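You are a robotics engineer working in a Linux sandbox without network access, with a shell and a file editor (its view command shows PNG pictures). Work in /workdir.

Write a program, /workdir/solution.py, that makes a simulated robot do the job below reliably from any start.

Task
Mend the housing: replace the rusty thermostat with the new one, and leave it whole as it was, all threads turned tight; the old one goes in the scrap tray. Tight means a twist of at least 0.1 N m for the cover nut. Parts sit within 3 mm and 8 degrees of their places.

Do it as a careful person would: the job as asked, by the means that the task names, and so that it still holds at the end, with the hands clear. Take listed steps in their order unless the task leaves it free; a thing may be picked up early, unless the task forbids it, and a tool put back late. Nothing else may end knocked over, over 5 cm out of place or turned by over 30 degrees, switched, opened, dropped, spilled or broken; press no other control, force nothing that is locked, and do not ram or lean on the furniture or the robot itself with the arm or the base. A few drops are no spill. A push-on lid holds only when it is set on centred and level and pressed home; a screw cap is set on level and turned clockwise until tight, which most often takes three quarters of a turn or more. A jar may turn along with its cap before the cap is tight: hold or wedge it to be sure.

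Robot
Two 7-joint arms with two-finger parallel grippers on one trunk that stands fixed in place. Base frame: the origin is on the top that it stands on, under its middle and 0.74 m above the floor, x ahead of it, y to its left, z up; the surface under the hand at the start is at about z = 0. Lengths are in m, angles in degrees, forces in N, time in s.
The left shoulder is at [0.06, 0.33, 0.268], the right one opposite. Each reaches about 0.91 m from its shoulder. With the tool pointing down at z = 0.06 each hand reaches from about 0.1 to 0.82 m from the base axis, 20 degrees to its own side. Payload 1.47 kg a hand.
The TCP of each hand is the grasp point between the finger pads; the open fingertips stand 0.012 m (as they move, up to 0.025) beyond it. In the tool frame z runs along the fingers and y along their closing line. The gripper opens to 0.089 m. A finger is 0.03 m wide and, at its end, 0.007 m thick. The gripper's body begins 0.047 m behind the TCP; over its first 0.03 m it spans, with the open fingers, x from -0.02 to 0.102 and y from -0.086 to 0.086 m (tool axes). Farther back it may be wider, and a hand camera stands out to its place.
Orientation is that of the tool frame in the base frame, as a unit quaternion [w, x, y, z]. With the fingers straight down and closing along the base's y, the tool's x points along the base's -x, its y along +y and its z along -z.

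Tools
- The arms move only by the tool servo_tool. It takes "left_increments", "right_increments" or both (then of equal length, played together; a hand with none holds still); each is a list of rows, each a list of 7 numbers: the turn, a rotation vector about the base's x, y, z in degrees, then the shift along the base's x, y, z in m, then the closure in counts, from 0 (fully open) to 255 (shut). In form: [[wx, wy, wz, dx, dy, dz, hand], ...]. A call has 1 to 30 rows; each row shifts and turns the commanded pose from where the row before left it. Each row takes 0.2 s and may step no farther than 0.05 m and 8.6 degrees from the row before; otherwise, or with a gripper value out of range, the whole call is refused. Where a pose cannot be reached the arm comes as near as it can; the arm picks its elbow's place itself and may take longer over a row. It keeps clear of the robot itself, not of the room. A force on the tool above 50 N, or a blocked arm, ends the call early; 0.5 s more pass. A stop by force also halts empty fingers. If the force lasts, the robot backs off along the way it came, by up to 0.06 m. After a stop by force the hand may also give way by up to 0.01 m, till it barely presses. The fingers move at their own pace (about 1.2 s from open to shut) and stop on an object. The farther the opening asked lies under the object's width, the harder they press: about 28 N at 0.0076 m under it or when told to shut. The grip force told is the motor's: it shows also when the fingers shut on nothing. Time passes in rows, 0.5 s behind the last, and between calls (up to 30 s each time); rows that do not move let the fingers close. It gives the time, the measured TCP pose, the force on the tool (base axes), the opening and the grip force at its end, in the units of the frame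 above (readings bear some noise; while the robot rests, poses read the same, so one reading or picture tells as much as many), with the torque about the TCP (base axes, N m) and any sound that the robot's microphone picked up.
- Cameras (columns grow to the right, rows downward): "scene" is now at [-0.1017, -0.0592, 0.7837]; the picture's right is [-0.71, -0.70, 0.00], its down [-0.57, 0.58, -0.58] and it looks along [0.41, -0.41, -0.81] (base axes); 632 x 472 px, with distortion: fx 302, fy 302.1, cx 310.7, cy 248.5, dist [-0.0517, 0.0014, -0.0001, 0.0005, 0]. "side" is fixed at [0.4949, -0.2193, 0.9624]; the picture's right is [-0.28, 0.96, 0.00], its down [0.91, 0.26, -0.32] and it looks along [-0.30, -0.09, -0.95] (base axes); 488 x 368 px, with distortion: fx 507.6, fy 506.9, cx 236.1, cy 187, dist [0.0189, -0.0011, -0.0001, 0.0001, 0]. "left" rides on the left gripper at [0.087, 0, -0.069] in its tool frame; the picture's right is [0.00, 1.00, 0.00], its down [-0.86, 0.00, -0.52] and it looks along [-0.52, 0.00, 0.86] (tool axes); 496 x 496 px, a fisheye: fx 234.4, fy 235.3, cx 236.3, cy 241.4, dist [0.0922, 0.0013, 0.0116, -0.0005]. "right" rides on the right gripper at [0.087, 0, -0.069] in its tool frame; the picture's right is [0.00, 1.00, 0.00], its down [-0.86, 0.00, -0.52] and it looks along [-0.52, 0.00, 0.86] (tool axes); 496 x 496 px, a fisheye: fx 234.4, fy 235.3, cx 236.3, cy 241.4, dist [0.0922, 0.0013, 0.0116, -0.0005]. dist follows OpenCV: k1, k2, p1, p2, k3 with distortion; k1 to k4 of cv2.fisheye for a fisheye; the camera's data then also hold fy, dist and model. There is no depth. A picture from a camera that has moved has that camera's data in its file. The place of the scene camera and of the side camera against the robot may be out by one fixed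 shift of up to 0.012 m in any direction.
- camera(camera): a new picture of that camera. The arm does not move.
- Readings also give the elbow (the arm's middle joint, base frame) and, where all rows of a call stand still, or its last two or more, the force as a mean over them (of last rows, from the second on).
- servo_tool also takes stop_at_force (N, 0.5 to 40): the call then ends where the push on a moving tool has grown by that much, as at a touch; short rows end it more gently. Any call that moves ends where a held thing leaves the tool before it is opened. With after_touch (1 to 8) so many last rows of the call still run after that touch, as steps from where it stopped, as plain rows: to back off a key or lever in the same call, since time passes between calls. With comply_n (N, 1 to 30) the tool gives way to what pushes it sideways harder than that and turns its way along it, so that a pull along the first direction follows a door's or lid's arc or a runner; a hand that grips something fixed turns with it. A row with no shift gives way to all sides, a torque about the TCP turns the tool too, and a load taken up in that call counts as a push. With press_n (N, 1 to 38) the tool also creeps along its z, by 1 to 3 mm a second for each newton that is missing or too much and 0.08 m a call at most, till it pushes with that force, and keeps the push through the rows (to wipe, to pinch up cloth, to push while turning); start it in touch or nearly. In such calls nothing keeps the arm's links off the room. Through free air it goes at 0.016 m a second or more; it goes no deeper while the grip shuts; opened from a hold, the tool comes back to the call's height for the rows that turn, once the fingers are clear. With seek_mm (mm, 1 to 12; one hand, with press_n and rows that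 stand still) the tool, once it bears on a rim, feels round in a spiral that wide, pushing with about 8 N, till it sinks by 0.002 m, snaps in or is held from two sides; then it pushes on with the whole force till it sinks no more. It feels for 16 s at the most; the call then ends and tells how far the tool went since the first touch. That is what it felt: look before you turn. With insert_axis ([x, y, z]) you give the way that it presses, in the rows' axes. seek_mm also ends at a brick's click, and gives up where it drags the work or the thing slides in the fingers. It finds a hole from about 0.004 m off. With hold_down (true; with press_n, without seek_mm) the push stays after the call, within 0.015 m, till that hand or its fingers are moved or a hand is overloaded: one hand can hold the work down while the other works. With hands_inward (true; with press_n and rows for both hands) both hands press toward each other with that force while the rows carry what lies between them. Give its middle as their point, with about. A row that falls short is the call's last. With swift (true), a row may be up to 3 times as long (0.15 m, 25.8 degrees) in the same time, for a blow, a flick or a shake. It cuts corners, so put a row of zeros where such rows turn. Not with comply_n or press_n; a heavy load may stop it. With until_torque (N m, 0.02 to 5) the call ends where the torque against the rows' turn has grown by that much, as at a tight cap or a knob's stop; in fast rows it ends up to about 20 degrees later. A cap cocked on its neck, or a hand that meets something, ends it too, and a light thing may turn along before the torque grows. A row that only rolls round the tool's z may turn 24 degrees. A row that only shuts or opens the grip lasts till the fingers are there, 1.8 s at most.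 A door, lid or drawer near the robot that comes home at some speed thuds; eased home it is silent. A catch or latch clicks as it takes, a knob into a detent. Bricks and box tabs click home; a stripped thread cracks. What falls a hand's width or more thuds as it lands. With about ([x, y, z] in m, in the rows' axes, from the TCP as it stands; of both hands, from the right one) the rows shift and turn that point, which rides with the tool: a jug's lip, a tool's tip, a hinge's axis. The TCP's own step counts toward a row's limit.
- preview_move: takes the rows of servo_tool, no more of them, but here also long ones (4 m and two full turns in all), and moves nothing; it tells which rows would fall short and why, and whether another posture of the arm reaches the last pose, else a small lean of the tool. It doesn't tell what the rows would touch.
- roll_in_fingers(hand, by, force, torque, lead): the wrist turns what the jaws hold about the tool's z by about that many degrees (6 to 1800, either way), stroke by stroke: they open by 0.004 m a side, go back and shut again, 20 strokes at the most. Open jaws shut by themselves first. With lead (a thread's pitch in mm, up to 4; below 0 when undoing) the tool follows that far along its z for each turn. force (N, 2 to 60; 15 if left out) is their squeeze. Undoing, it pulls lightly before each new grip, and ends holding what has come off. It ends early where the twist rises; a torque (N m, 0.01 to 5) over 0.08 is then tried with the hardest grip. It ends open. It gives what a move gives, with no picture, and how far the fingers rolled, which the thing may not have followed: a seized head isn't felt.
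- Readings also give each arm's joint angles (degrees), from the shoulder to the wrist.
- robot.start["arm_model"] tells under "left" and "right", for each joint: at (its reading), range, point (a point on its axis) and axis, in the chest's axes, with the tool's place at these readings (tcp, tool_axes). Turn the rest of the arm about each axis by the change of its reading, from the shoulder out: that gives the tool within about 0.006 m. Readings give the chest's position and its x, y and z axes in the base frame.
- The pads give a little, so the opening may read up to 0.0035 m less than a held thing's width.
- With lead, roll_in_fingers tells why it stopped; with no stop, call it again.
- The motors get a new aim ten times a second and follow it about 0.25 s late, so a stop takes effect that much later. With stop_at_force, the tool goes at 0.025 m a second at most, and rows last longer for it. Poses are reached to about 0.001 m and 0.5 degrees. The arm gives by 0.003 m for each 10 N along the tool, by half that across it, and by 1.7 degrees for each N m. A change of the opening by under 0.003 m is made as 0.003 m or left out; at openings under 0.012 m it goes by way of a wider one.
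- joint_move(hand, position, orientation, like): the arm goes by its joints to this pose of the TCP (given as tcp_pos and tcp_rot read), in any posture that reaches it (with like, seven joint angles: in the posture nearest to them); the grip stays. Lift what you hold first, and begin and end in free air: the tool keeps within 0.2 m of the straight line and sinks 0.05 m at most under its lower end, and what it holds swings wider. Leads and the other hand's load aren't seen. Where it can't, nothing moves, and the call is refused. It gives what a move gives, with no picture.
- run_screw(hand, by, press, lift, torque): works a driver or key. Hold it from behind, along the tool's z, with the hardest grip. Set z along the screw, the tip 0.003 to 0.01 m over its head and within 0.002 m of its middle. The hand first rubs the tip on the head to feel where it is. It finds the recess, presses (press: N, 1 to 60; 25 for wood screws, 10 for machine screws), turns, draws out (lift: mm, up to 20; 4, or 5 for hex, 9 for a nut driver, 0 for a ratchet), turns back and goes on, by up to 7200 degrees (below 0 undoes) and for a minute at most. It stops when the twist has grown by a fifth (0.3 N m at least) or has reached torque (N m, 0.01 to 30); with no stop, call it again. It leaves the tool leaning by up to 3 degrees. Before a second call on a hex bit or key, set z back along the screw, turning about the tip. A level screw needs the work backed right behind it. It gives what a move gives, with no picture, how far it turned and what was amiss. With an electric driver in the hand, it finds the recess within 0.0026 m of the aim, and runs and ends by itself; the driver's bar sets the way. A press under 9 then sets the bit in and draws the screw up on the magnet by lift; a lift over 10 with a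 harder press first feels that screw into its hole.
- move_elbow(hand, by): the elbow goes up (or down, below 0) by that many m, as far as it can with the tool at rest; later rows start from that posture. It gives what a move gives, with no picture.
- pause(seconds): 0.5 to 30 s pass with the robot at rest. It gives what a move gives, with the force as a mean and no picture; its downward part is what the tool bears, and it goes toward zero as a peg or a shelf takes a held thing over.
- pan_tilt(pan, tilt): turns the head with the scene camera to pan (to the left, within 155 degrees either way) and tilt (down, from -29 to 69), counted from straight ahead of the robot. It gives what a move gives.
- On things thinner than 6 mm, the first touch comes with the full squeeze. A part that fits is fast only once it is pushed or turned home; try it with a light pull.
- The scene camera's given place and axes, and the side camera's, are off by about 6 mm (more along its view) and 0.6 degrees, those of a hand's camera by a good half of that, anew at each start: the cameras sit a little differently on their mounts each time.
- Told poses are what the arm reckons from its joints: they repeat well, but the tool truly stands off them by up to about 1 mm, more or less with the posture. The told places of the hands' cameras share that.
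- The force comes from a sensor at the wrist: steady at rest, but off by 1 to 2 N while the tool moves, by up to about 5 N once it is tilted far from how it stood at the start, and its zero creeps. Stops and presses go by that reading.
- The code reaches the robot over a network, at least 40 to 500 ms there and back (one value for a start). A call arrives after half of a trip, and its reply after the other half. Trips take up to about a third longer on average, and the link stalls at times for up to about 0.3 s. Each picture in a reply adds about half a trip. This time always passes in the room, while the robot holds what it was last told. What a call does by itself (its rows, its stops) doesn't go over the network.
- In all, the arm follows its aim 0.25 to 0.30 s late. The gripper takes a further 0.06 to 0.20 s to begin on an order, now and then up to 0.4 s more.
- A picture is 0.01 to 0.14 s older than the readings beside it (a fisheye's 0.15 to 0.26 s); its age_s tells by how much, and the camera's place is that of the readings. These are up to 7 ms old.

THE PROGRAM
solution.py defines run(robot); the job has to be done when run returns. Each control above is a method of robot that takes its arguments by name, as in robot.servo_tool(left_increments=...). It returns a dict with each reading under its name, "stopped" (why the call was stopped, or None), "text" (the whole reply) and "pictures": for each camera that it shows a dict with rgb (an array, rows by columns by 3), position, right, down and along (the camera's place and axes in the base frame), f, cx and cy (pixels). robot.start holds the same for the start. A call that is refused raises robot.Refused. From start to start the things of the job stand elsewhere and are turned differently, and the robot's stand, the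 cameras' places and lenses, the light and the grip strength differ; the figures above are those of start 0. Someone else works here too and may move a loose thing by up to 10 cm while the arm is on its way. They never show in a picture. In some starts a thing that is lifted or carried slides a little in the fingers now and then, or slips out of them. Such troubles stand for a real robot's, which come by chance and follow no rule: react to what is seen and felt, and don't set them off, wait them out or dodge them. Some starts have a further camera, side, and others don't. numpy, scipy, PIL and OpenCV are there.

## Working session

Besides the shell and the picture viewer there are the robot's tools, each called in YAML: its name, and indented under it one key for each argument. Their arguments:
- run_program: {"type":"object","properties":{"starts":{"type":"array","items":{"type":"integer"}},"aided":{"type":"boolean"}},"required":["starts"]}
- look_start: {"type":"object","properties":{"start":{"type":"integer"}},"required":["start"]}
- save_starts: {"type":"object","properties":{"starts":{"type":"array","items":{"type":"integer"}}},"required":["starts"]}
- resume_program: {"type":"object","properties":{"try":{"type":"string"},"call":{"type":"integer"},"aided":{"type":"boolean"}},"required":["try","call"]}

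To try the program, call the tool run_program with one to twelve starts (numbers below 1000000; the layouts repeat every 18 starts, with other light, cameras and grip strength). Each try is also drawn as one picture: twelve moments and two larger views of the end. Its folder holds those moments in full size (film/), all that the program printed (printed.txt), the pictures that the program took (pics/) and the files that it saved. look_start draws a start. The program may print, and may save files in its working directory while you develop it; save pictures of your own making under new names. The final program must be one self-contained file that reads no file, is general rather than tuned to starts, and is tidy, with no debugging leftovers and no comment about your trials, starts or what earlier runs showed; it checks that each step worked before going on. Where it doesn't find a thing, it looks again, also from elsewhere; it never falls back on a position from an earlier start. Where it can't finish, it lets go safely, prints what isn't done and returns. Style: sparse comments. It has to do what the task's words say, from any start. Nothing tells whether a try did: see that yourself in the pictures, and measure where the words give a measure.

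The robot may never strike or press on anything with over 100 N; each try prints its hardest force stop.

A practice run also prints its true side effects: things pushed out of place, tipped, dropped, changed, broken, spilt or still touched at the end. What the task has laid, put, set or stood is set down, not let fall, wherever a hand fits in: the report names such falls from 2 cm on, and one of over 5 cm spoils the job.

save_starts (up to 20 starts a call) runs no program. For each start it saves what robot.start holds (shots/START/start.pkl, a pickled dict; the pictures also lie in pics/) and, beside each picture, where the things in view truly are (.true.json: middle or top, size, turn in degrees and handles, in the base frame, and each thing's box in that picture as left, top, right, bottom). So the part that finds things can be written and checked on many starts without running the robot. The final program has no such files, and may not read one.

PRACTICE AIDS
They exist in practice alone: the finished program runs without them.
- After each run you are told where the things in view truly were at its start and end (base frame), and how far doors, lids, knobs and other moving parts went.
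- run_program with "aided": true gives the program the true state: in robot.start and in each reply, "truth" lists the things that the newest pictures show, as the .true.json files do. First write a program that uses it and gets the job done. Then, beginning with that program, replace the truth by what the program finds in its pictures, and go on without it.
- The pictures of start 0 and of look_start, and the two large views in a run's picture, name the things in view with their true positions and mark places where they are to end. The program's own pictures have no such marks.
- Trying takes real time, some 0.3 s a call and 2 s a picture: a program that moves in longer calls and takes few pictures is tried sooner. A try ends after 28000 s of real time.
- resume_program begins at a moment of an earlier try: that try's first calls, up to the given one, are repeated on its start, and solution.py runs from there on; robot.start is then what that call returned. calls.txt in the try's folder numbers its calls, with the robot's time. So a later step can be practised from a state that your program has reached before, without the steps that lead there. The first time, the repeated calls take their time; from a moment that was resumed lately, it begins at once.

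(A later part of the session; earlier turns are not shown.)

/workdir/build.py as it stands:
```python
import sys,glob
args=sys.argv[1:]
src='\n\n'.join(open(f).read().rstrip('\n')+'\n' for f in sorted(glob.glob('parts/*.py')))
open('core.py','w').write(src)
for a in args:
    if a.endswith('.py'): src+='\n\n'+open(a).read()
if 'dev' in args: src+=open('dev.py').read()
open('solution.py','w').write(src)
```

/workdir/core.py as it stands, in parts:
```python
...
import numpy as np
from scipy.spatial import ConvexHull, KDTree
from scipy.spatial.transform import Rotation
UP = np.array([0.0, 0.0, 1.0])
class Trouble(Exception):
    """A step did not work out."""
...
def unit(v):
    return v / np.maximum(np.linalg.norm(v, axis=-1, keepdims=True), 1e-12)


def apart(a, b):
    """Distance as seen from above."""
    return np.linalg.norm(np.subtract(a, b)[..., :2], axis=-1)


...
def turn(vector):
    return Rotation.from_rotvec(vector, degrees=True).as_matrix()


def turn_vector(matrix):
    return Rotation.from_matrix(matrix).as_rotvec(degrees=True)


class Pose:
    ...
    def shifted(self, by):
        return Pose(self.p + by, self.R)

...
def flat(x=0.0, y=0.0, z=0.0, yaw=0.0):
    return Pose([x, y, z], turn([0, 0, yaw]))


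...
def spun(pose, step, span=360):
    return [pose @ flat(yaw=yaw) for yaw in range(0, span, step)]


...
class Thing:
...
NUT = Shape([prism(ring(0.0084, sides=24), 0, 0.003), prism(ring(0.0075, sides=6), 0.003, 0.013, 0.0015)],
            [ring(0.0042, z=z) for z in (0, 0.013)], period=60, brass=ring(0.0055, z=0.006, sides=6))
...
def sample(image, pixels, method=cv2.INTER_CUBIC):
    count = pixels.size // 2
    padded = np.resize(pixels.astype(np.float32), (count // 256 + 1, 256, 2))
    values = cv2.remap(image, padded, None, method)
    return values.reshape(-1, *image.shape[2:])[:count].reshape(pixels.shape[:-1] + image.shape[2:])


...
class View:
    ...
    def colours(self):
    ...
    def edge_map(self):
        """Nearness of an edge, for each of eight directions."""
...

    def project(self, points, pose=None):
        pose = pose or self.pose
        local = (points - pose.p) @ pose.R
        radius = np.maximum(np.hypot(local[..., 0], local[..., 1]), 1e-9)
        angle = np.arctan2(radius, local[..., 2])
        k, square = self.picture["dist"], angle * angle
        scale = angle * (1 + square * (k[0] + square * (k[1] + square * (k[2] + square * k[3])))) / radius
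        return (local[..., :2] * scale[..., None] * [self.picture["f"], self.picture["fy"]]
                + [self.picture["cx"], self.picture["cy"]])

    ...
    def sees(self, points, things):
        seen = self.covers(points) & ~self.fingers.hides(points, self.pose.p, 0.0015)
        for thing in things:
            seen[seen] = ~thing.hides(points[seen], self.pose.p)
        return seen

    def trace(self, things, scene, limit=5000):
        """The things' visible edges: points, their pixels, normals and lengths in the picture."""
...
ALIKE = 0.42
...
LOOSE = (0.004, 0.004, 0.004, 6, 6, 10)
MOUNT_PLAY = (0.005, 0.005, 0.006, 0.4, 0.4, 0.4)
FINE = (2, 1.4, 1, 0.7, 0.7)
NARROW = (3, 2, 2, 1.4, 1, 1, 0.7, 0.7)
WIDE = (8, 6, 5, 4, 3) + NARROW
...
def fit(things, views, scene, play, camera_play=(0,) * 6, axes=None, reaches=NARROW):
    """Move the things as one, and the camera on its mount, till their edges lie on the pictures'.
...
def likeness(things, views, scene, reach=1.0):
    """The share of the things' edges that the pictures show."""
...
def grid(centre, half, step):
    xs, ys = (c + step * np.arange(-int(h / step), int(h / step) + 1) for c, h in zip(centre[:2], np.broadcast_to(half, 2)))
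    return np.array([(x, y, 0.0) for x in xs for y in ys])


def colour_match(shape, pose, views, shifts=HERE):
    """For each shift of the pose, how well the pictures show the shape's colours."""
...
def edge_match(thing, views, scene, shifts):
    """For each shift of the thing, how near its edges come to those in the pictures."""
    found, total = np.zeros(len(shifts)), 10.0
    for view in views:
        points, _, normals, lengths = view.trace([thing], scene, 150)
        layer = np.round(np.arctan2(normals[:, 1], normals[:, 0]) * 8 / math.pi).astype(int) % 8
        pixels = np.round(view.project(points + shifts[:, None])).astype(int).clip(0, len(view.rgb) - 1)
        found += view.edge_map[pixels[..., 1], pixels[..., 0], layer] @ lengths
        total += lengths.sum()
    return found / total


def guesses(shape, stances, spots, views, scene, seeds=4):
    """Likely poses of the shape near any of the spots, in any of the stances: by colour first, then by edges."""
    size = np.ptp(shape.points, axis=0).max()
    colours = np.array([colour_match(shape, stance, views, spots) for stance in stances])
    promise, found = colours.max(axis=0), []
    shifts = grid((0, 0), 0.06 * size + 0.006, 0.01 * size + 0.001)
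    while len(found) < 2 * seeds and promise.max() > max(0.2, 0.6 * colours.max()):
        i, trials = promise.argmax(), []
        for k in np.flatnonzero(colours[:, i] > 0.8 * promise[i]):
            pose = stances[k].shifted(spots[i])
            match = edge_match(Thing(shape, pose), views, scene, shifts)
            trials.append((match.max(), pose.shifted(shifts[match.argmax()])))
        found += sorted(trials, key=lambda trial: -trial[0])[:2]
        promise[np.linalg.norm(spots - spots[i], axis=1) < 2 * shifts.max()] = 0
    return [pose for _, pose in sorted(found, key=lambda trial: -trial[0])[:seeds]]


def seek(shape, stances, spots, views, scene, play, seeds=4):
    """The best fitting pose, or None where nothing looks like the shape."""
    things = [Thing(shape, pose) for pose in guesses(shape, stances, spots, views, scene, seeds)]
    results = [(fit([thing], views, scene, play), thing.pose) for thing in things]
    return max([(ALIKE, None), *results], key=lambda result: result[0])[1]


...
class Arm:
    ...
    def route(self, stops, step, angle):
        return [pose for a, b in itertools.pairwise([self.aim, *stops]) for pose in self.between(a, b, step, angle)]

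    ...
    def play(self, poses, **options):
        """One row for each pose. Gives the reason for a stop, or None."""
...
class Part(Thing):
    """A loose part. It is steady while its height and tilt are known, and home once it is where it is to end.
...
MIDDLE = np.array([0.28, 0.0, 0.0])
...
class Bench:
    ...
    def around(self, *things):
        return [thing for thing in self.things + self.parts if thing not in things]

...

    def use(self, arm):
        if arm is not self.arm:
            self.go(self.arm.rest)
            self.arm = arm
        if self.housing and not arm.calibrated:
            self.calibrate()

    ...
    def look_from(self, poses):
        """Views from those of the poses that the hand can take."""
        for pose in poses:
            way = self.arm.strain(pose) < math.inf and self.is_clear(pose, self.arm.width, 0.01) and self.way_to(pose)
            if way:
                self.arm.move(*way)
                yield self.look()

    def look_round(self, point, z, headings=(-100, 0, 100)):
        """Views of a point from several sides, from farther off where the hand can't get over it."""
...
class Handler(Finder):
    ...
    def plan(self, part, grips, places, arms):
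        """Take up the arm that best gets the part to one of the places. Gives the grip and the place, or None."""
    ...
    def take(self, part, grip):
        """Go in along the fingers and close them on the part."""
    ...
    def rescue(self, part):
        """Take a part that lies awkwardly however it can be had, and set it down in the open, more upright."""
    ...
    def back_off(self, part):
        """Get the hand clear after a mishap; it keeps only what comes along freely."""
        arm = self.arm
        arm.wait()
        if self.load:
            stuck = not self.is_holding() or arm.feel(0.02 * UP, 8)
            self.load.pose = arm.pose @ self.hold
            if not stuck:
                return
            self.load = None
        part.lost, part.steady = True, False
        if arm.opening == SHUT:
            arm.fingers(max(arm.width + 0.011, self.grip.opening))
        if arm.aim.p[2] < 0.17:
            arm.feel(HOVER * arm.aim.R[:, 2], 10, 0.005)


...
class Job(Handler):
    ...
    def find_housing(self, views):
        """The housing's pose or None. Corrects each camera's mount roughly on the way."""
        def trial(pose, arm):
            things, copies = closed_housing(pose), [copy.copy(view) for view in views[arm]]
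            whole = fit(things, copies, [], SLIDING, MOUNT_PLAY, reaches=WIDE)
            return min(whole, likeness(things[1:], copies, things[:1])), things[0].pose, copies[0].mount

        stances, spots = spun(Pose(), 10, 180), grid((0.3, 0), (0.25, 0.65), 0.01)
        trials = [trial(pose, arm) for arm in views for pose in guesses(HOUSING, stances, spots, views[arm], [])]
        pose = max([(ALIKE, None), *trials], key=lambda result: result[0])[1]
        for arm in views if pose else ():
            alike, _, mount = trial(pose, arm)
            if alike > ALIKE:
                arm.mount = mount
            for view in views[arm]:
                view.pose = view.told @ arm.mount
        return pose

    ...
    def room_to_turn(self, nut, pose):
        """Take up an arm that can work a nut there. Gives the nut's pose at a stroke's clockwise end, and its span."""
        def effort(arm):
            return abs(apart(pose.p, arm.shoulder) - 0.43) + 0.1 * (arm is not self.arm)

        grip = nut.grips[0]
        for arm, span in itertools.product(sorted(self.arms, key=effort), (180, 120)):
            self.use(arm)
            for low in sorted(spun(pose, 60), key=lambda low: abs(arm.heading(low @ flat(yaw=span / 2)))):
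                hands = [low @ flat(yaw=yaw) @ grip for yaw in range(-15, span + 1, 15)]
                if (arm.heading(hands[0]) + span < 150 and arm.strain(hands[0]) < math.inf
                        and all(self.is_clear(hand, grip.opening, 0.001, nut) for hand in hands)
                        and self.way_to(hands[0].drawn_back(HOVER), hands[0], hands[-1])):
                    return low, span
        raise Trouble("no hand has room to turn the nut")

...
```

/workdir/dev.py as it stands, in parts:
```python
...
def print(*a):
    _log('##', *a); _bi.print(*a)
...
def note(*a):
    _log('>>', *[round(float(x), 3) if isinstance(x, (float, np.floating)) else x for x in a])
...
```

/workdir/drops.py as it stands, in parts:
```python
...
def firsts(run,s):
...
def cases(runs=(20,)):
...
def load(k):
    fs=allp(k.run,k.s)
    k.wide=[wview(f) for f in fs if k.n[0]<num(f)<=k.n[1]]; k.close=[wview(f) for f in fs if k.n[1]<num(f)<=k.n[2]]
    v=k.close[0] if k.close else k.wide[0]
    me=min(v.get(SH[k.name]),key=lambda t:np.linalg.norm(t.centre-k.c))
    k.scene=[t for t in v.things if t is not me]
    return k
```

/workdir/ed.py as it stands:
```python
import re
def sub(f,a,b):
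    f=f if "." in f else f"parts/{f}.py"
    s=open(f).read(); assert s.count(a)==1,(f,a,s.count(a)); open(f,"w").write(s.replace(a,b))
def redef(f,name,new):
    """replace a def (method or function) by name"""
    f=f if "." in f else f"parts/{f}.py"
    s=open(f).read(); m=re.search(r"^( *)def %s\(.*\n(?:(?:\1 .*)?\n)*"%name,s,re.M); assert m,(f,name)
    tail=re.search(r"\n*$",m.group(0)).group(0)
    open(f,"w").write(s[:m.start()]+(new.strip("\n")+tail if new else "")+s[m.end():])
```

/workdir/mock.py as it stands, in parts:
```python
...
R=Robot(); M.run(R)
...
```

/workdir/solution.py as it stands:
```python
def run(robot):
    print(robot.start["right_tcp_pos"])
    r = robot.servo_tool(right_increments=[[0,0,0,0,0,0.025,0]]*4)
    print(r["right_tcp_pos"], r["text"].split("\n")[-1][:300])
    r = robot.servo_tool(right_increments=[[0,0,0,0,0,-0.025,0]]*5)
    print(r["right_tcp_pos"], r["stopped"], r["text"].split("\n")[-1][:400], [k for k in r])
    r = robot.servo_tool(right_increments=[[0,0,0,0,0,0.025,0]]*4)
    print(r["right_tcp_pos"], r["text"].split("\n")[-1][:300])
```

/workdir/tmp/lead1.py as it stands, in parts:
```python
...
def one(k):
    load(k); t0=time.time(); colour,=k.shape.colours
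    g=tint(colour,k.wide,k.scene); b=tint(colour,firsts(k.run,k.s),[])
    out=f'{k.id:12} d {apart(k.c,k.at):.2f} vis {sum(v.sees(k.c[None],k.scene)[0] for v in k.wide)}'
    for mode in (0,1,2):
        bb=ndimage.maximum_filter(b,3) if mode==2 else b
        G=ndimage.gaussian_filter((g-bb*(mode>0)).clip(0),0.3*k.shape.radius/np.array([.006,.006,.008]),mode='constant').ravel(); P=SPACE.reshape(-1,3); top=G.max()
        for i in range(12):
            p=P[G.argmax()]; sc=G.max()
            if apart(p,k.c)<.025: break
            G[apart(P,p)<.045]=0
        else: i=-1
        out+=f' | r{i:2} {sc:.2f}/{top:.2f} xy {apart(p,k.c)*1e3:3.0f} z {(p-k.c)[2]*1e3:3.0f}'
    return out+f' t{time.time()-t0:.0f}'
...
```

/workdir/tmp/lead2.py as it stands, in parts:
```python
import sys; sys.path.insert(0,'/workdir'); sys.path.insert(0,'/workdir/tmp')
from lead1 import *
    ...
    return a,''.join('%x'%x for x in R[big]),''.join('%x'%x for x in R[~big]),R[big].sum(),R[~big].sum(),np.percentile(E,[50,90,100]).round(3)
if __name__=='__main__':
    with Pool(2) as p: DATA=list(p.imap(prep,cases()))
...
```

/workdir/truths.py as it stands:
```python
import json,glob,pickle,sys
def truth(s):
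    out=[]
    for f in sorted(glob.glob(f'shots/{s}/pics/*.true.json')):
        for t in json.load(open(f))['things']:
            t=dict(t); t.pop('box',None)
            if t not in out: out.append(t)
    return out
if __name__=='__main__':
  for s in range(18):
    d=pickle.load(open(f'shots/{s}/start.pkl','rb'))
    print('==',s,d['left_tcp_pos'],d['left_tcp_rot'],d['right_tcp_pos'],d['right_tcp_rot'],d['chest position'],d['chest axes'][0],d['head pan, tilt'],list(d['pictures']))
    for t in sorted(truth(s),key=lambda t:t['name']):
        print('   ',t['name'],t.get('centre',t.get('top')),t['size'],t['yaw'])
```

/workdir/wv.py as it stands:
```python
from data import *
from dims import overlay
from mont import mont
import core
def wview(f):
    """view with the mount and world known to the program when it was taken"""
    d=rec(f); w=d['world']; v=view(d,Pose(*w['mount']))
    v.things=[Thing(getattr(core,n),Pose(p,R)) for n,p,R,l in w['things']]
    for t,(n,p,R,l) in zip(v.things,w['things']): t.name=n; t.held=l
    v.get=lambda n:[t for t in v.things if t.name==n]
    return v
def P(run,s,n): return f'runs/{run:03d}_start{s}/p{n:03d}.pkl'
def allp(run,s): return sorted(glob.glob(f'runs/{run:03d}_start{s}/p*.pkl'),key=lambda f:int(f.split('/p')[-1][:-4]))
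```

resume_program:
  try: "020_start23"
  call: 255

```text
start 23: the program ran to its end; ended at 527 s after 3 calls; force stops 0; side effects: none; picture: runs/021_start23/film.png
truly, at the start (base frame, m): new thermostat middle [0.368, 0.217, 0.024], turned -55.0 degrees; outlet cover middle [0.26, -0.02, 0.093], turned -90.0 degrees; cover nut middle [0.26, 0.028, 0.099], turned -90.0 degrees; cover nut middle [0.26, -0.068, 0.099], turned -90.0 degrees; stat scrap top [0.221, -0.253, 0.004], turned -88.0 degrees; thermostat housing leaflet middle [0.552, -0.132, 0.133], turned -87.0 degrees; scrap tray middle [0.221, -0.253, 0.018], turned -88.0 degrees; flange nut middle [0.257, 0.401, 0.007], turned -90.0 degrees
truly, at the end (base frame, m): new thermostat middle [0.368, 0.217, 0.024], turned -55.0 degrees; outlet cover middle [0.26, -0.02, 0.093], turned -90.0 degrees; cover nut middle [-0.017, 0.086, 0.008], turned 138.0 degrees; cover nut middle [0.251, -0.129, 0.007], turned 40.0 degrees; stat scrap top [0.221, -0.254, 0.004], turned -89.0 degrees; blue banded camshaft middle [0.319, 0.52, 0.033], turned -90.0 degrees; red banded camshaft middle [0.383, 0.52, 0.033], turned -90.0 degrees; bearing bridge middle [0.257, 0.563, 0.009], turned 0.0 degrees; bearing bridge middle [0.207, 0.563, 0.009], turned 0.0 degrees; flange nut middle [0.257, 0.447, 0.007], turned -90.0 degrees; flange nut middle [0.207, 0.447, 0.007], turned -90.0 degrees; flange nut middle [0.257, 0.401, 0.007], turned -90.0 degrees; flange nut middle [0.207, 0.401, 0.007], turned -90.0 degrees
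[-0.028, 0.0862, 0.157]
[-0.0271, 0.0868, 0.2574] head pan, tilt: [-10.0, 58.3]
[-0.0269, 0.0864, 0.1563] None head pan, tilt: [-10.0, 58.3] ['stopped', 'text', 'time', 'left_tcp_pos', 'left_tcp_rot', 'left_ft_force', 'left_wrist_torque', 'left_grip_width', 'left_finger_force', 'left_joint angles', 'left_elbow', 'right_tcp_pos', 'right_tcp_rot', 'right_ft_force', 'right_wrist_torque', 'right_grip_width', 'right_finger_force', 'right_joint angles', 'right_elbow', 'right hand out of reach, approached as far as the arm can', "right joints allow a turn about the tool's z of", 'chest position', 'chest axes', 'head pan, tilt', 'pictures']
[-0.0269, 0.0867, 0.2572] head pan, tilt: [-10.0, 58.3]
```

```bash
cd /workdir; cat > parts/25_stray.py <<'E'
def tint(colour, spots, views, scene):
    """How well the pictures agree that each spot has the colour."""
    found, total = 0.5 * math.log(0.1), 0.5
    for view in views:
        seen = view.sees(spots, scene)
        found = found + seen * np.log(0.1 + sample(view.colours[colour], view.project(spots), cv2.INTER_LINEAR))
        total = total + seen
    return np.exp(found / total)


def patches(shape, near, reach, views, scene, earlier):
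    """Middles of patches of the shape's colour and size that the earlier views lack, the likeliest first."""
    colour, = shape.colours
    layer = grid(near, reach, 0.007)
    spots = np.concatenate([layer + z * UP for z in np.arange(0.005, 0.14, 0.007)])
    gain = (tint(colour, spots, views, scene) - 0.8 * tint(colour, spots, earlier, [])).clip(0)
    side, size = math.isqrt(len(layer)), 0.3 * shape.radius / 0.007
    gain = gaussian_filter(gain.reshape(-1, side, side), size, mode="nearest")
    gain = (gain - 0.9 * gaussian_filter(gain, (0, 3 * size, 3 * size))).ravel()
    gain /= 1 + (apart(spots, near) / reach) ** 2 + (spots[:, 2] / 0.15) ** 2
    while gain.max() > 0.04:
        best = spots[gain.argmax()]
        yield best
        gain[apart(spots, best) < 0.05] = 0


@functools.cache
def attitudes(shape):
    """Poses about the shape's centre: lying on each side of its hull, and leaning in between."""
    sides = ConvexHull(shape.points - shape.centre).equations
    between = unit(np.array(list(itertools.product(range(-3, 4), repeat=3))) + 0.01)
    ups = [UP]
    for up in [*-sides[np.argsort(-sides[:, 3]), :3], *between]:
        if max((twin(up) @ np.transpose(ups)).max() for twin in spun(Pose(), shape.period)) < 0.96:
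            ups.append(up)
    tipped = [Pose(R=Rotation.align_vectors(UP, up)[0].as_matrix()) @ Pose(-shape.centre) for up in ups]
    return [yawed @ pose for pose in tipped for yawed in spun(Pose(), 12)]


def tumbled(shape, near, views, seeds=16):
    """Likely poses, in any attitude, of a shape whose centre is near that point."""
    steps = np.linspace(-1, 1, 29) * (0.01 + 0.3 * shape.radius)
    spots = near + list(itertools.product(steps, repeat=3))
    moves = [np.unique(view.cells(view.project(spots) - view.project(near)), return_inverse=True) for view in views]
    trials = []
    for attitude in attitudes(shape):
        found, total = 0.0, 10.0
        for view, (offsets, which) in zip(views, moves):
            _, pixels, normals, lengths = view.trace([Thing(shape, attitude.shifted(near))], [], 150)
            found = found + (view.nearness(view.cells(pixels) + offsets[:, None], normals) @ lengths)[which]
            total += lengths.sum()
        trials.append((found.max() / total, attitude.shifted(spots[found.argmax()])))
    return best_of(trials, seeds)
E
python3 - <<'E'
from ed import *
sub('00_head','from scipy.spatial import','from scipy.ndimage import gaussian_filter\nfrom scipy.spatial import')
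sub('10_view','''    def project(self''','''    def cells(self, pixels):
        return np.round(pixels).astype(int) @ [1, self.rgb.shape[1]]

    def nearness(self, cells, normals):
        layers = np.round(np.arctan2(normals[:, 1], normals[:, 0]) * 8 / math.pi).astype(int) % 8
        return self.edge_map.take(8 * cells + layers, mode="clip")

    def project(self''')
sub('20_fit','''        layer = np.round(np.arctan2(normals[:, 1], normals[:, 0]) * 8 / math.pi).astype(int) % 8
        pixels = np.round(view.project(points + shifts[:, None])).astype(int).clip(0, len(view.rgb) - 1)
        found += view.edge_map[pixels[..., 1], pixels[..., 0], layer] @ lengths
''','''        found += view.nearness(view.cells(view.project(points + shifts[:, None])), normals) @ lengths
''')
sub('20_fit','''def guesses(''','''def best_of(trials, count):
    return [pose for _, pose in sorted(trials, key=lambda trial: -trial[0])[:count]]


def guesses(''')
sub('20_fit','''    return [pose for _, pose in sorted(found, key=lambda trial: -trial[0])[:seeds]]''','''    return best_of(found, seeds)''')
redef('30_arm','move','''
    def move(self, *stops, step=0.04, roughly=False):
        """Through free air."""
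        stopped = self.play(self.route(stops, step, 8.2))
        if stopped:
            raise Trouble(stopped)
        off, twisted = self.pose.p - self.aim.p, turn_vector(self.pose.R @ self.aim.R.T)
        short = np.linalg.norm(off) > 0.006 or np.linalg.norm(twisted) > 4
        self.aim = self.pose if short else Pose(self.aim.p + 0.35 * off, turn(0.35 * twisted) @ self.aim.R)
        if short and not roughly:
            raise Trouble(f"the {self.side} hand fell short")
''')
sub('50_bench','''                self.arm.move(*way)
''','''                self.arm.move(*way, roughly=True)
''')
sub('50_bench','''    def use(self, arm):''','''    def arms_for(self, point):
        """The arms, with the handier one for that point first."""
        return sorted(self.arms, key=lambda arm: abs(apart(point, arm.shoulder) - 0.43) + 0.1 * (arm is not self.arm))

    def use(self, arm):''')
sub('70_job','''        def effort(arm):
            return abs(apart(pose.p, arm.shoulder) - 0.43) + 0.1 * (arm is not self.arm)

''','')
sub('70_job','sorted(self.arms, key=effort)','self.arms_for(pose.p)')
redef('55_finder','search','''
    def views_of(self, point, z):
        for arm in self.arms_for(point):
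            self.use(arm)
            views = self.look_round(point, z)
            if len(views) > 1:
                return views
        return []

    def recognise(self, part, poses, views):
        """Fit the part from each of the poses. Tells whether it is there."""
        scene, trials = self.around(part), []
        for pose in poses:
            thing = Thing(part.shape, pose)
            score = fit([thing], views, scene, TUMBLED, reaches=NARROW if part.shape is NUT else WIDE[2:])
            score += 0.15 * colour_match(part.shape, thing.pose, views)[0]
            own_place = all(np.linalg.norm(thing.centre - other.centre) > 0.012 for other in scene)
            if score > ALIKE + 0.1 and own_place and likeness([thing], views, []) > 0.6 * ALIKE and thing.foot > -0.004:
                trials.append((score, thing.pose))
        for pose in best_of(trials, 1):
            twins = spun(pose, part.shape.period)
            part.pose, part.lost = max(twins, key=lambda twin: twin.R[:, 0] @ part.pose.R[:, 0]), False
            note("recognised", part.name, part.centre * 1e3, part.pose.tilt, max(t[0] for t in trials))
        return bool(trials)

    def search(self, part):
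        """Look for a part that has fallen or been moved: where it was last, then farther and farther round."""
        shape, scene, last, tried = part.shape, self.around(part), part.centre, []
        part.steady = False
        for place in [last, *sorted(grid(MIDDLE, (0.2, 0.4), 0.2)[::2], key=lambda place: apart(place, last))]:
            views = self.views_of(place, 0.2)
            if views and self.recognise(part, [part.pose, *part.trip], views):
                return
            leads = patches(shape, place, 0.32, views, scene, self.first_views) if views else ()
            for lead in itertools.islice((lead for lead in leads if all(apart(lead, at) > 0.03 for at in tried)), 2):
                tried.append(lead)
                note("lead", lead * 1e3)
                close = self.views_of(lead, lead[2] + shape.radius + 0.08)
                for centre in itertools.islice(patches(shape, lead, 0.06, close, scene, self.first_views), 2 if close else 0):
                    if self.recognise(part, tumbled(shape, centre, close), close):
                        return
        raise Trouble(f"the {part.name} is nowhere to be seen")
''')
sub('20_fit','MOUNT_PLAY =','TUMBLED = (0.004, 0.004, 0.004, 10, 10, 10)\nMOUNT_PLAY =')
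E
python3 build.py dev; cat > tmp/pose2.py <<'E'
import sys; sys.path.insert(0,'/workdir')
from drops import *
from multiprocessing import Pool
def scores(shape,poses,views,scene):
    out=[]
    for pose in poses:
        t=Thing(shape,pose); a=fit([t],views,scene,TUMBLED,reaches=NARROW if shape is NUT else WIDE[2:]); c=colour_match(shape,t.pose,views)[0]
        out.append((a+.15*c,a,c,likeness([t],views,[]),t.foot,t))
    return max(out,key=lambda r:r[0]*(r[4]>-.004 and r[3]>.25))
def one(k):
    load(k); F=firsts(k.run,k.s); out=f'{k.id:12}'
    L=list(itertools.islice(patches(k.shape,k.at,.32,k.wide,k.scene,F),30))
    out+=f' lead {next((i for i,l in enumerate(L) if apart(l,k.c)<.045),-1)}/{len(L):2}'
    for c in list(itertools.islice(patches(k.shape,k.c+[.01,.01,0],.06,k.close,k.scene,F),1))+[l for l in L if .05<apart(l,k.c)<.17][:1]:
        s,a,col,a0,foot,t=scores(k.shape,tumbled(k.shape,c,k.close),k.close,k.scene)
        out+=f' | off {abs(c-k.c).max()*1e3:3.0f} err {np.linalg.norm(t.centre-k.c)*1e3:3.0f} dt {t.pose.tilt-k.tilt:4.0f} s {s:.2f} a {a:.2f} c {col:.2f} f {foot*1e3:3.0f}'
    return out
if __name__=='__main__':
    with Pool(2) as p:
        for l in p.imap(one,cases()): print(l,flush=True)
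E
time timeout 560 python3 tmp/pose2.py | sort -t: -k2
```

```text
22:COVER271  lead 0/30 | off  19 err   1 dt   -0 s 0.87 a 0.73 c 0.94 f   4 | off 154 err 185 dt  -55 s 0.21 a 0.09 c 0.85 f   7
20:COVER271  lead 0/30 | off  35 err   1 dt    0 s 0.76 a 0.63 c 0.90 f  -0 | off 160 err 133 dt   40 s 0.33 a 0.25 c 0.49 f  17
19:COVER272  lead 0/30 | off  20 err   1 dt   -1 s 0.80 a 0.69 c 0.75 f  -0 | off 128 err 118 dt   53 s 0.34 a 0.28 c 0.43 f   0
25:COVER274  lead 0/21 | off  10 err   2 dt    0 s 0.73 a 0.59 c 0.90 f   9 | off  44 err  39 dt  -13 s 0.40 a 0.27 c 0.85 f -30
27:COVER274  lead 0/30 | off  33 err   1 dt   -0 s 0.78 a 0.64 c 0.88 f   0 | off 121 err 132 dt   88 s 0.12 a 0.09 c 0.20 f  -6
18:COVER275  lead 0/30 | off  41 err  33 dt  137 s 0.47 a 0.33 c 0.94 f -18 | off 108 err 149 dt   27 s 0.32 a 0.18 c 0.95 f -27
24:COVER276  lead 0/23 | off  23 err   1 dt    1 s 0.88 a 0.75 c 0.88 f   0 | off  65 err  91 dt  -11 s 0.24 a 0.19 c 0.28 f  47
21:COVER276  lead 0/26 | off  26 err   1 dt    0 s 0.85 a 0.72 c 0.83 f  -0 | off  82 err  95 dt  173 s 0.30 a 0.25 c 0.32 f  -1
33:COVER291  lead 1/18 | off  29 err   1 dt   -0 s 0.83 a 0.69 c 0.88 f  -0 | off 150 err 171 dt  -69 s 0.45 a 0.33 c 0.79 f -24
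31:COVER292  lead 0/29 | off  17 err   1 dt   -1 s 0.65 a 0.62 c 0.24 f  -1 | off  74 err 138 dt  -39 s 0.29 a 0.17 c 0.85 f   1
22:NEW367    lead 0/24 | off  10 err   1 dt   -1 s 0.67 a 0.58 c 0.60 f   8 | off 135 err 121 dt  -24 s 0.34 a 0.32 c 0.16 f  23
21:NEW373    lead 3/23 | off  17 err   1 dt    0 s 0.75 a 0.67 c 0.55 f   8 | off  70 err  86 dt  -62 s 0.51 a 0.40 c 0.70 f  35
19:NEW387    lead 0/25 | off  10 err   0 dt   -0 s 0.59 a 0.54 c 0.30 f  -0 | off  88 err 116 dt   73 s 0.41 a 0.41 c 0.00 f  76
20:NEW388    lead 1/16 | off  10 err   1 dt   -1 s 0.65 a 0.55 c 0.66 f  47 | off  63 err  71 dt    3 s 0.34 a 0.28 c 0.43 f   2
33:NEW388    lead 6/16 | off  17 err   0 dt    1 s 0.78 a 0.68 c 0.65 f  -1 | off  70 err  75 dt   48 s 0.15 a 0.15 c 0.00 f -15
24:NEW390    lead 0/24 | off  10 err   1 dt    1 s 0.95 a 0.80 c 0.95 f  -1 | off 166 err 151 dt  143 s 0.29 a 0.22 c 0.46 f -21
31:NEW408    lead 0/ 8 | off  10 err   0 dt    1 s 0.84 a 0.71 c 0.84 f   4
27:NEW409    lead 0/27 | off   4 err   1 dt    0 s 0.72 a 0.59 c 0.80 f  -1 | off  86 err 104 dt   29 s 0.43 a 0.34 c 0.61 f  36
25:NUT117    lead 0/30 | off   4 err   1 dt   -8 s 0.68 a 0.55 c 0.90 f  -1 | off  63 err  92 dt    3 s 0.20 a 0.19 c 0.05 f  21
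22:NUT118    lead 0/29 | off   3 err   1 dt   -2 s 0.67 a 0.53 c 0.95 f  -1 | off  40 err  54 dt  -26 s 0.35 a 0.26 c 0.61 f  10
23:NUT118    lead 0/30 | off   3 err   1 dt    3 s 0.78 a 0.64 c 0.93 f  -0 | off  74 err  70 dt   97 s 0.32 a 0.27 c 0.39 f   8
20:NUT118    lead 0/30 | off   4 err   0 dt   -1 s 0.68 a 0.54 c 0.95 f  -0 | off  76 err  75 dt    3 s 0.38 a 0.37 c 0.12 f  19
18:NUT119    lead 0/22 | off  11 err   3 dt  -71 s 0.48 a 0.42 c 0.42 f  -0 | off 109 err 123 dt  -24 s 0.34 a 0.27 c 0.47 f  24
19:NUT119    lead 0/30 | off  17 err   2 dt   -3 s 0.64 a 0.55 c 0.65 f   8 | off 102 err 112 dt  -47 s 0.50 a 0.36 c 0.95 f  36
21:NUT121    lead 0/30 | off   3 err   2 dt    0 s 0.69 a 0.55 c 0.92 f  -1 | off  70 err  90 dt   25 s 0.27 a 0.20 c 0.49 f  52
27:NUT121    lead 0/30 | off   3 err   2 dt   -0 s 0.65 a 0.51 c 0.94 f  -0 | off 142 err 136 dt   15 s 0.15 a 0.15 c 0.00 f -10
24:NUT121    lead 0/30 | off   4 err   2 dt    2 s 0.89 a 0.76 c 0.86 f   7 | off  99 err 135 dt  123 s 0.73 a 0.64 c 0.60 f  48
33:NUT123    lead 0/30 | off   4 err   1 dt    1 s 0.77 a 0.63 c 0.95 f  -0 | off  85 err 109 dt  -78 s 0.58 a 0.52 c 0.42 f  -3
31:NUT137    lead 0/25 | off   4 err   2 dt   -2 s 0.56 a 0.43 c 0.89 f  -1 | off 136 err 150 dt   21 s 0.31 a 0.31 c 0.00 f  21
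20:NUT225    lead 0/30 | off   3 err   1 dt    6 s 0.73 a 0.59 c 0.93 f   1 | off 121 err 128 dt  -35 s 0.38 a 0.38 c 0.04 f  47
22:NUT225    lead 0/30 | off   4 err   1 dt   -1 s 0.65 a 0.54 c 0.74 f  -1 | off  48 err  58 dt  -75 s 0.56 a 0.54 c 0.13 f  -3
25:NUT225    lead 0/30 | off   5 err   2 dt    3 s 0.73 a 0.59 c 0.91 f  -2 | off  95 err 102 dt    2 s 0.51 a 0.41 c 0.67 f  -1
19:NUT226    lead 0/30 | off   4 err   1 dt   -7 s 0.68 a 0.53 c 0.95 f  -1 | off  84 err  95 dt  -19 s 0.34 a 0.26 c 0.52 f  57
18:NUT228    lead 0/18 | off   4 err   1 dt   -2 s 0.72 a 0.60 c 0.79 f   7 | off  49 err  69 dt  -21 s 0.79 a 0.71 c 0.53 f -12
27:NUT228    lead 1/30 | off   5 err   1 dt   -1 s 0.91 a 0.77 c 0.94 f  -0 | off  92 err 124 dt  -94 s 0.64 a 0.51 c 0.89 f  -2
21:NUT229    lead 0/30 | off   3 err   1 dt    0 s 0.74 a 0.60 c 0.95 f  -1 | off  56 err  72 dt   -1 s 0.40 a 0.31 c 0.61 f  36
24:NUT229    lead 0/30 | off   3 err   2 dt   -0 s 0.73 a 0.58 c 0.95 f   0 | off  84 err 121 dt   26 s 0.37 a 0.23 c 0.92 f   1
33:NUT232    lead 1/30 | off   4 err   1 dt   -1 s 0.91 a 0.78 c 0.87 f   3 | off  88 err  91 dt  -90 s 0.73 a 0.59 c 0.91 f  -1
31:NUT245    lead 0/30 | off   4 err   2 dt   -2 s 0.53 a 0.44 c 0.65 f  -2 | off  79 err  75 dt   -2 s 0.57 a 0.45 c 0.76 f  -1
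22:OLD317    lead 0/30 | off  10 err   1 dt    1 s 0.69 a 0.57 c 0.83 f  -1 | off 108 err 117 dt    6 s 0.39 a 0.36 c 0.19 f  -1
20:OLD318    lead 0/11 | off  18 err   1 dt    0 s 0.71 a 0.59 c 0.84 f  -0 | off  59 err  60 dt  -18 s 0.32 a 0.25 c 0.43 f  44
19:OLD319    lead 0/29 | off  17 err   2 dt    0 s 0.68 a 0.56 c 0.77 f   1 | off  66 err 101 dt   75 s 0.42 a 0.32 c 0.69 f  76
25:OLD321    lead 0/20 | off  15 err   1 dt   -0 s 0.61 a 0.49 c 0.79 f  -1 | off 128 err 112 dt   54 s 0.20 a 0.18 c 0.15 f -12
21:OLD322    lead 0/ 8 | off   8 err   0 dt    1 s 0.77 a 0.65 c 0.83 f   0 | off 123 err 134 dt   71 s 0.47 a 0.40 c 0.44 f  37
18:OLD323    lead 0/30 | off  21 err   8 dt  138 s 0.65 a 0.52 c 0.85 f   6 | off 103 err 127 dt   99 s 0.28 a 0.26 c 0.12 f  -7
24:OLD325    lead 0/20 | off  10 err   1 dt   -1 s 0.75 a 0.61 c 0.95 f  -1 | off 158 err 181 dt  -12 s 0.39 a 0.36 c 0.19 f  -1
27:OLD325    lead 0/28 | off   6 err   1 dt    0 s 0.57 a 0.47 c 0.64 f   4 | off 111 err 164 dt   17 s 0.30 a 0.25 c 0.33 f -13
33:OLD337    lead 0/13 | off  10 err   0 dt    0 s 0.84 a 0.73 c 0.71 f  -0 | off 112 err 159 dt   61 s 0.25 a 0.25 c 0.01 f  -1
31:OLD340    lead 0/30 | off  11 err   1 dt   -1 s 0.72 a 0.58 c 0.95 f  -1 | off  78 err 115 dt  -61 s 0.30 a 0.27 c 0.24 f -44
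real	7m15.621s
user	14m8.736s
sys	0m4.996s
```

```bash
cd /workdir && python3 - <<'E'
from ed import *
sub('25_stray','''    tipped = [Pose(R=Rotation.align_vectors(UP, up)[0].as_matrix()) @ Pose(-shape.centre) for up in ups]
    return [yawed @ pose for pose in tipped for yawed in spun(Pose(), 12)]
''','''    return [Pose(R=Rotation.align_vectors(UP, up)[0].as_matrix()) @ Pose(-shape.centre) for up in ups]
''')
redef('25_stray','tumbled','''
def tumbled(shape, near, views, seeds=20):
    """Likely poses, in any attitude, of a shape whose centre is near that point."""
    def placed(attitude):
        found, total = 0.0, 10.0
        for view, (offsets, which) in zip(views, moves):
            _, pixels, normals, lengths = view.trace([Thing(shape, attitude.shifted(near))], [], 150)
            found = found + (view.nearness(view.cells(pixels) + offsets[:, None], normals) @ lengths)[which]
            total += lengths.sum()
        return found.max() / total, attitude.shifted(spots[found.argmax()])

    spots = near + list(itertools.product(np.linspace(-1, 1, 37) * (0.012 + 0.45 * shape.radius), repeat=3))
    moves = [np.unique(view.cells(view.project(spots) - view.project(near)), return_inverse=True) for view in views]
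    return best_of([max((placed(yawed @ attitude) for yawed in spun(Pose(), 12)), key=lambda trial: trial[0])
                    for attitude in attitudes(shape)], seeds)
''')
sub('55_finder','score > ALIKE + 0.1 and','score > ALIKE + 0.12 and')
sub('55_finder','for at in tried)), 2)','for at in tried)), 3)')
E
python3 build.py dev; sed -i 's/+\[l for l in L if .05<apart(l,k.c)<.17\]\[:1\]//' tmp/pose2.py; time timeout 560 python3 tmp/pose2.py | sort -t: -k2 | awk '{ if ($0 !~ /err   [012] dt +-?[0-4] / || $0 ~ / s 0.[0-5]/) print }'
```

```text
27:COVER274  lead 0/30 | off  33 err   3 dt   -1 s 0.41 a 0.31 c 0.69 f   0
19:NEW387    lead 0/25 | off  10 err   0 dt   -0 s 0.59 a 0.54 c 0.30 f  -0
25:NUT117    lead 0/30 | off   4 err   1 dt   -8 s 0.68 a 0.55 c 0.90 f  -1
18:NUT119    lead 0/22 | off  11 err   2 dt  -24 s 0.52 a 0.45 c 0.42 f  -1
31:NUT137    lead 0/25 | off   4 err   2 dt   -2 s 0.56 a 0.43 c 0.89 f  -1
20:NUT225    lead 0/30 | off   3 err   1 dt    6 s 0.73 a 0.59 c 0.93 f   0
31:NUT245    lead 0/30 | off   4 err   3 dt   -7 s 0.47 a 0.37 c 0.66 f   2
27:OLD325    lead 0/28 | off   6 err   1 dt    0 s 0.57 a 0.47 c 0.63 f   4
real	5m24.664s
user	10m28.655s
sys	0m4.920s
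```

```bash
cd /workdir && python3 - <<'E'
from ed import *
redef('55_finder','recognise','''
    def recognise(self, part, poses, views):
        """Fit the part from each of the poses. Tells whether it is there."""
        def trial(start):
            thing = Thing(part.shape, start)
            alike = fit([thing], views, scene, TUMBLED, reaches=NARROW if part.shape is NUT else WIDE[2:])
            credible = (thing.foot > -0.004 and likeness([thing], views, []) > 0.6 * ALIKE
                        and all(np.linalg.norm(thing.centre - other.centre) > 0.012 for other in scene))
            return credible * (alike + 0.15 * colour_match(part.shape, thing.pose, views)[0]), thing.pose

        scene = self.around(part)
        score, pose = best(trial(pose @ flat(yaw=yaw)) for pose in best_of(map(trial, poses), 3)
                           for yaw in (-20, -7, 0, 7, 20))
        note("recognise", part.name, pose(part.shape.centre) * 1e3, pose.tilt, score)
        if score > ALIKE + 0.12:
            part.pose = max(spun(pose, part.shape.period), key=lambda twin: twin.R[:, 0] @ part.pose.R[:, 0])
            part.lost = False
        return not part.lost
''')
sub('55_finder','        part.steady = False\n','        part.lost, part.steady = True, False\n')
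sub('20_fit','''def best_of(''','''def best(trials):
    return max(trials, key=lambda trial: trial[0])


def best_of(''')
sub('20_fit','''    return max([(ALIKE, None), *results], key=lambda result: result[0])[1]''','''    return best([(ALIKE, None), *results])[1]''')
sub('70_job','''max([(ALIKE, None), *trials], key=lambda result: result[0])[1]''','''best([(ALIKE, None), *trials])[1]''')
sub('25_stray','''    return best_of([max((placed(yawed @ attitude) for yawed in spun(Pose(), 12)), key=lambda trial: trial[0])
                    for attitude in attitudes(shape)], seeds)''','''    return best_of([best(placed(yawed @ pose) for yawed in spun(Pose(), 12)) for pose in attitudes(shape)], seeds)''')
E
python3 build.py dev; cat > mk.sh <<'E'
#!/bin/bash
# mk.sh "seed events" "seed events" ... : mock runs, two at a time (seeds must differ)
printf '%s\n' "$@" | xargs -P2 -I{} bash -c 'a="{}"; s=${a%% *}; o=$(timeout 280 python3 mock.py $a 2>&1 | tail -${N:-8}); echo "--- $a"; echo "$o" | cut -c1-170; grep -E ">> rescue|^REAL" tmp/mock$s/log.txt | tail -${N:-8}'
E
chmod +x mk.sh; ./mk.sh "1 drop5:1" "2 drop5:2" "3 drop6:1" "4 drop7:1"
```

```text
--- 1 drop5:1
Trying to seat the new thermostat: the held thing left the tool
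The thermostat is replaced and the housing is closed tight.
MOCK 1 ['drop5:1'] OK t 866
>> rescue new thermostat 65.89 0 0 31 3 (0.0535, 21, 45)
REAL 58 CPU 59
--- 2 drop5:2
Trying to seat the new thermostat: no hand can get at the new thermostat
Trying to seat the new thermostat: no hand can get at the new thermostat
Trying to seat the new thermostat: no hand can get at the new thermostat
Trying to seat the new thermostat: no hand can get at the new thermostat
Trying to seat the new thermostat: no hand can get at the new thermostat
Stopped: could not seat the new thermostat
Not done: seat the new thermostat; put the cover back on; put a nut back on and turn it tight; put a nut back on and turn it tight
MOCK 2 ['drop5:2'] ('FAIL', [np.False_, np.False_, False, True], array([ 0.26, -0.02,  0.  ]), array([ 0.19, -0.22,  0.  ]), array([ 0.25, -0.  ,  0.04])) t 498
>> rescue new thermostat 124.764 180 0 0 0 None
>> rescue new thermostat 124.788 0 0 0 0 None
>> rescue new thermostat 124.788 20 0 0 0 None
>> rescue new thermostat 124.788 20 0.012 0 0 None
>> rescue new thermostat 124.788 65 0 0 0 None
>> rescue new thermostat 124.788 120 0 0 0 None
>> rescue new thermostat 124.788 180 0 0 0 None
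REAL 63 CPU 62
--- 4 drop7:1
Trying to put a nut back on and turn it tight: the held thing left the tool
Trying to put a nut back on and turn it tight: the fingers met something at the nut
MOCK: let fall cover nut 0.010568952252579839
The thermostat is replaced and the housing is closed tight.
MOCK 4 ['drop7:1'] OK t 987
>> rescue nut 93.075 20 0 10 0 None
>> rescue nut 93.075 20 0.012 10 1 None
>> rescue nut 93.075 65 0 10 0 None
>> rescue nut 93.075 120 0 10 10 (0.0168, 4, 4)
>> rescue nut 92.287 0 0 14 0 None
>> rescue nut 92.287 20 0 14 0 None
>> rescue nut 92.287 20 0.012 14 2 (0.0168, 47, 25)
REAL 52 CPU 53
--- 3 drop6:1
Trying to put the cover back on: the held thing left the tool
The thermostat is replaced and the housing is closed tight.
MOCK 3 ['drop6:1'] OK t 830
>> rescue cover 107.075 0 0 24 0 None
>> rescue cover 107.075 20 0 24 10 (0.032, 32, 55)
REAL 74 CPU 74
```

```bash
cd /workdir && cat > tmp/resc1.py <<'E'
import sys; sys.path.insert(0,'/workdir')
from drops import *
from multiprocessing import Pool
PP=pickle.load(open('tmp/poses.pkl','rb'))
class Done(Exception): pass
class Rb:
    class Refused(Exception): pass
    start={s+'_tcp_pos':[.3,y,.38] for s,y in(('left',.58),('right',-.58))}|{s+'_tcp_rot':[0,0,1,0] for s in('left','right')}|{s+'_grip_width':.0888 for s in('left','right')}
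    def preview_move(s,**k): return {}
LOG=[]
core.note=lambda *a:LOG.append(a)
def one(k):
    load(k); j=Job(Rb()); LOG.clear(); t0=time.time()
    j.things=[t for t in k.scene if t.name in('HOUSING','TRAY','RACK','LEAFLET')]; j.housing=j.things[0]
    p=Part(k.name,k.shape,Pose(*PP[k.id]),False); fit([p],k.close,k.scene,LOOSE); j.parts=[p]
    for v in firsts(k.run,k.s): j.bare|=v.sees(TABLE,[])&(sample(v.colours['wood'],v.project(TABLE))>.5)
    def use(a): j.arm=a
    j.use=use
    def carry(*a): raise Done
    j.carry=carry
    r=j.plan(p,p.grips,spun(j.housing.pose@flat(z=.11),180),j.arms)
    if r: out=f'regular, hand tilt {(p.pose@r[0]).tilt:.0f}'
    else:
        try: j.rescue(p)
        except Done: out=str(LOG[-1][3:])
        except Trouble: out='FAIL '+str(LOG[-1][3:])
    return f'{k.id:12} tilt {k.tilt:3} {k.c} {j.arm.side[0]} {out} t{time.time()-t0:.0f}'
if __name__=='__main__':
    with Pool(2) as p:
        for l in p.imap(one,cases()): print(l,flush=True)
E
time timeout 560 python3 tmp/resc1.py | sort -t: -k2
```

```text
20:COVER271  tilt  46 [ 0.078 -0.049  0.047] r regular, hand tilt 46 t0
22:COVER271  tilt 180 [ 0.09  -0.11   0.035] r FAIL (180, 0, 0, 0, None) t1
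19:COVER272  tilt 110 [ 0.019 -0.139  0.025] r FAIL (180, 0, 0, 0, None) t1
27:COVER274  tilt   8 [ 0.163 -0.162  0.038] r regular, hand tilt 17 t0
25:COVER274  tilt 109 [0.25  0.06  0.033] r FAIL (180, 0, 0, 0, None) t1
18:COVER275  tilt  39 [ 0.204 -0.206  0.046] l (0, 0, 89, 83, (0.0535, 26, 15)) t1
21:COVER276  tilt   0 [0.083 0.074 0.031] r regular, hand tilt 0 t0
24:COVER276  tilt 116 [0.36  0.011 0.028] r FAIL (180, 0, 0, 0, None) t1
33:COVER291  tilt 142 [0.359 0.041 0.034] r FAIL (180, 0, 0, 0, None) t1
31:COVER292  tilt 110 [ 0.413 -0.409  0.025] r FAIL (180, 0, 0, 0, None) t1
22:NEW367    tilt 137 [ 0.229 -0.095  0.03 ] r (120, 0, 342, 240, (0.031, 17, 1)) t2
21:NEW373    tilt  65 [0.297 0.053 0.031] r FAIL (180, 0, 0, 0, None) t1
19:NEW387    tilt  66 [0.066 0.022 0.023] l regular, hand tilt 42 t0
20:NEW388    tilt  61 [ 0.26  -0.02   0.072] l FAIL (180, 0, 0, 0, None) t1
33:NEW388    tilt  65 [ 0.415 -0.247  0.023] r regular, hand tilt 44 t0
24:NEW390    tilt   0 [ 0.28  -0.253  0.024] r regular, hand tilt 1 t0
31:NEW408    tilt   6 [ 0.277 -0.308  0.029] r regular, hand tilt 7 t0
27:NEW409    tilt 137 [ 0.304 -0.042  0.022] r (120, 0, 54, 49, (0.031, 4, 15)) t2
25:NUT117    tilt  93 [0.23  0.083 0.008] r FAIL (180, 0, 0, 0, None) t1
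23:NUT118    tilt   0 [ 0.251 -0.129  0.007] r regular, hand tilt 3 t0
22:NUT118    tilt  95 [ 0.352 -0.009  0.008] r FAIL (180, 0, 0, 0, None) t1
20:NUT118    tilt 101 [ 0.139 -0.041  0.008] r FAIL (180, 0, 0, 0, None) t1
19:NUT119    tilt  95 [0.217 0.022 0.016] r FAIL (180, 0, 0, 0, None) t1
18:NUT119    tilt  99 [ 0.147 -0.274  0.008] r regular, hand tilt 43 t0
24:NUT121    tilt   0 [ 0.317 -0.094  0.015] r regular, hand tilt 2 t0
21:NUT121    tilt  99 [0.388 0.006 0.008] r FAIL (180, 0, 0, 0, None) t1
27:NUT121    tilt 101 [0.202 0.041 0.008] r FAIL (180, 0, 0, 0, None) t1
33:NUT123    tilt  93 [ 0.351 -0.223  0.008] r FAIL (180, 0, 0, 0, None) t1
31:NUT137    tilt 101 [ 0.366 -0.153  0.008] r FAIL (180, 0, 0, 0, None) t1
25:NUT225    tilt   0 [0.129 0.074 0.007] r regular, hand tilt 3 t0
20:NUT225    tilt  95 [ 0.366 -0.04   0.008] r FAIL (180, 0, 0, 0, None) t1
22:NUT225    tilt  95 [0.154 0.095 0.008] r FAIL (180, 0, 0, 0, None) t0
19:NUT226    tilt  99 [0.355 0.187 0.008] r FAIL (180, 0, 0, 0, None) t0
18:NUT228    tilt  99 [ 0.299 -0.379  0.016] r FAIL (180, 0, 0, 0, None) t1
27:NUT228    tilt 180 [ 0.113 -0.047  0.007] r FAIL (180, 0, 0, 0, None) t1
21:NUT229    tilt  95 [ 0.161 -0.024  0.008] r FAIL (180, 0, 0, 0, None) t1
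24:NUT229    tilt 101 [0.367 0.113 0.008] r FAIL (180, 0, 0, 0, None) t0
33:NUT232    tilt 180 [ 0.261 -0.211  0.011] r FAIL (180, 0, 0, 0, None) t1
31:NUT245    tilt  95 [ 0.373 -0.159  0.008] r FAIL (180, 0, 0, 0, None) t0
22:OLD317    tilt  65 [0.419 0.102 0.023] l (0, 0, 66, 43, (0.0535, 37, 30)) t2
20:OLD318    tilt  65 [ 0.098 -0.184  0.023] r (20, 0, 18, 16, (0.012, 27, 44)) t1
19:OLD319    tilt  65 [ 0.064 -0.074  0.023] l regular, hand tilt 56 t0
25:OLD321    tilt  74 [0.307 0.087 0.025] l (0, 0, 49, 11, (0.0535, 27, 60)) t1
21:OLD322    tilt   9 [0.145 0.04  0.025] r regular, hand tilt 10 t0
18:OLD323    tilt  22 [ 0.235 -0.097  0.026] r regular, hand tilt 18 t0
27:OLD325    tilt  65 [ 0.03  -0.186  0.027] l (0, 0, 4, 2, (0.0535, 27, 60)) t1
24:OLD325    tilt 137 [ 0.37  -0.07   0.022] r (120, 0, 238, 164, (0.031, 2, 15)) t3
33:OLD337    tilt   0 [ 0.378 -0.079  0.024] r regular, hand tilt 12 t0
31:OLD340    tilt 137 [ 0.127 -0.03   0.022] r (65, 0, 426, 8, (0.0535, 46, 25)) t2
real	0m21.668s
user	0m39.781s
sys	0m1.885s
```

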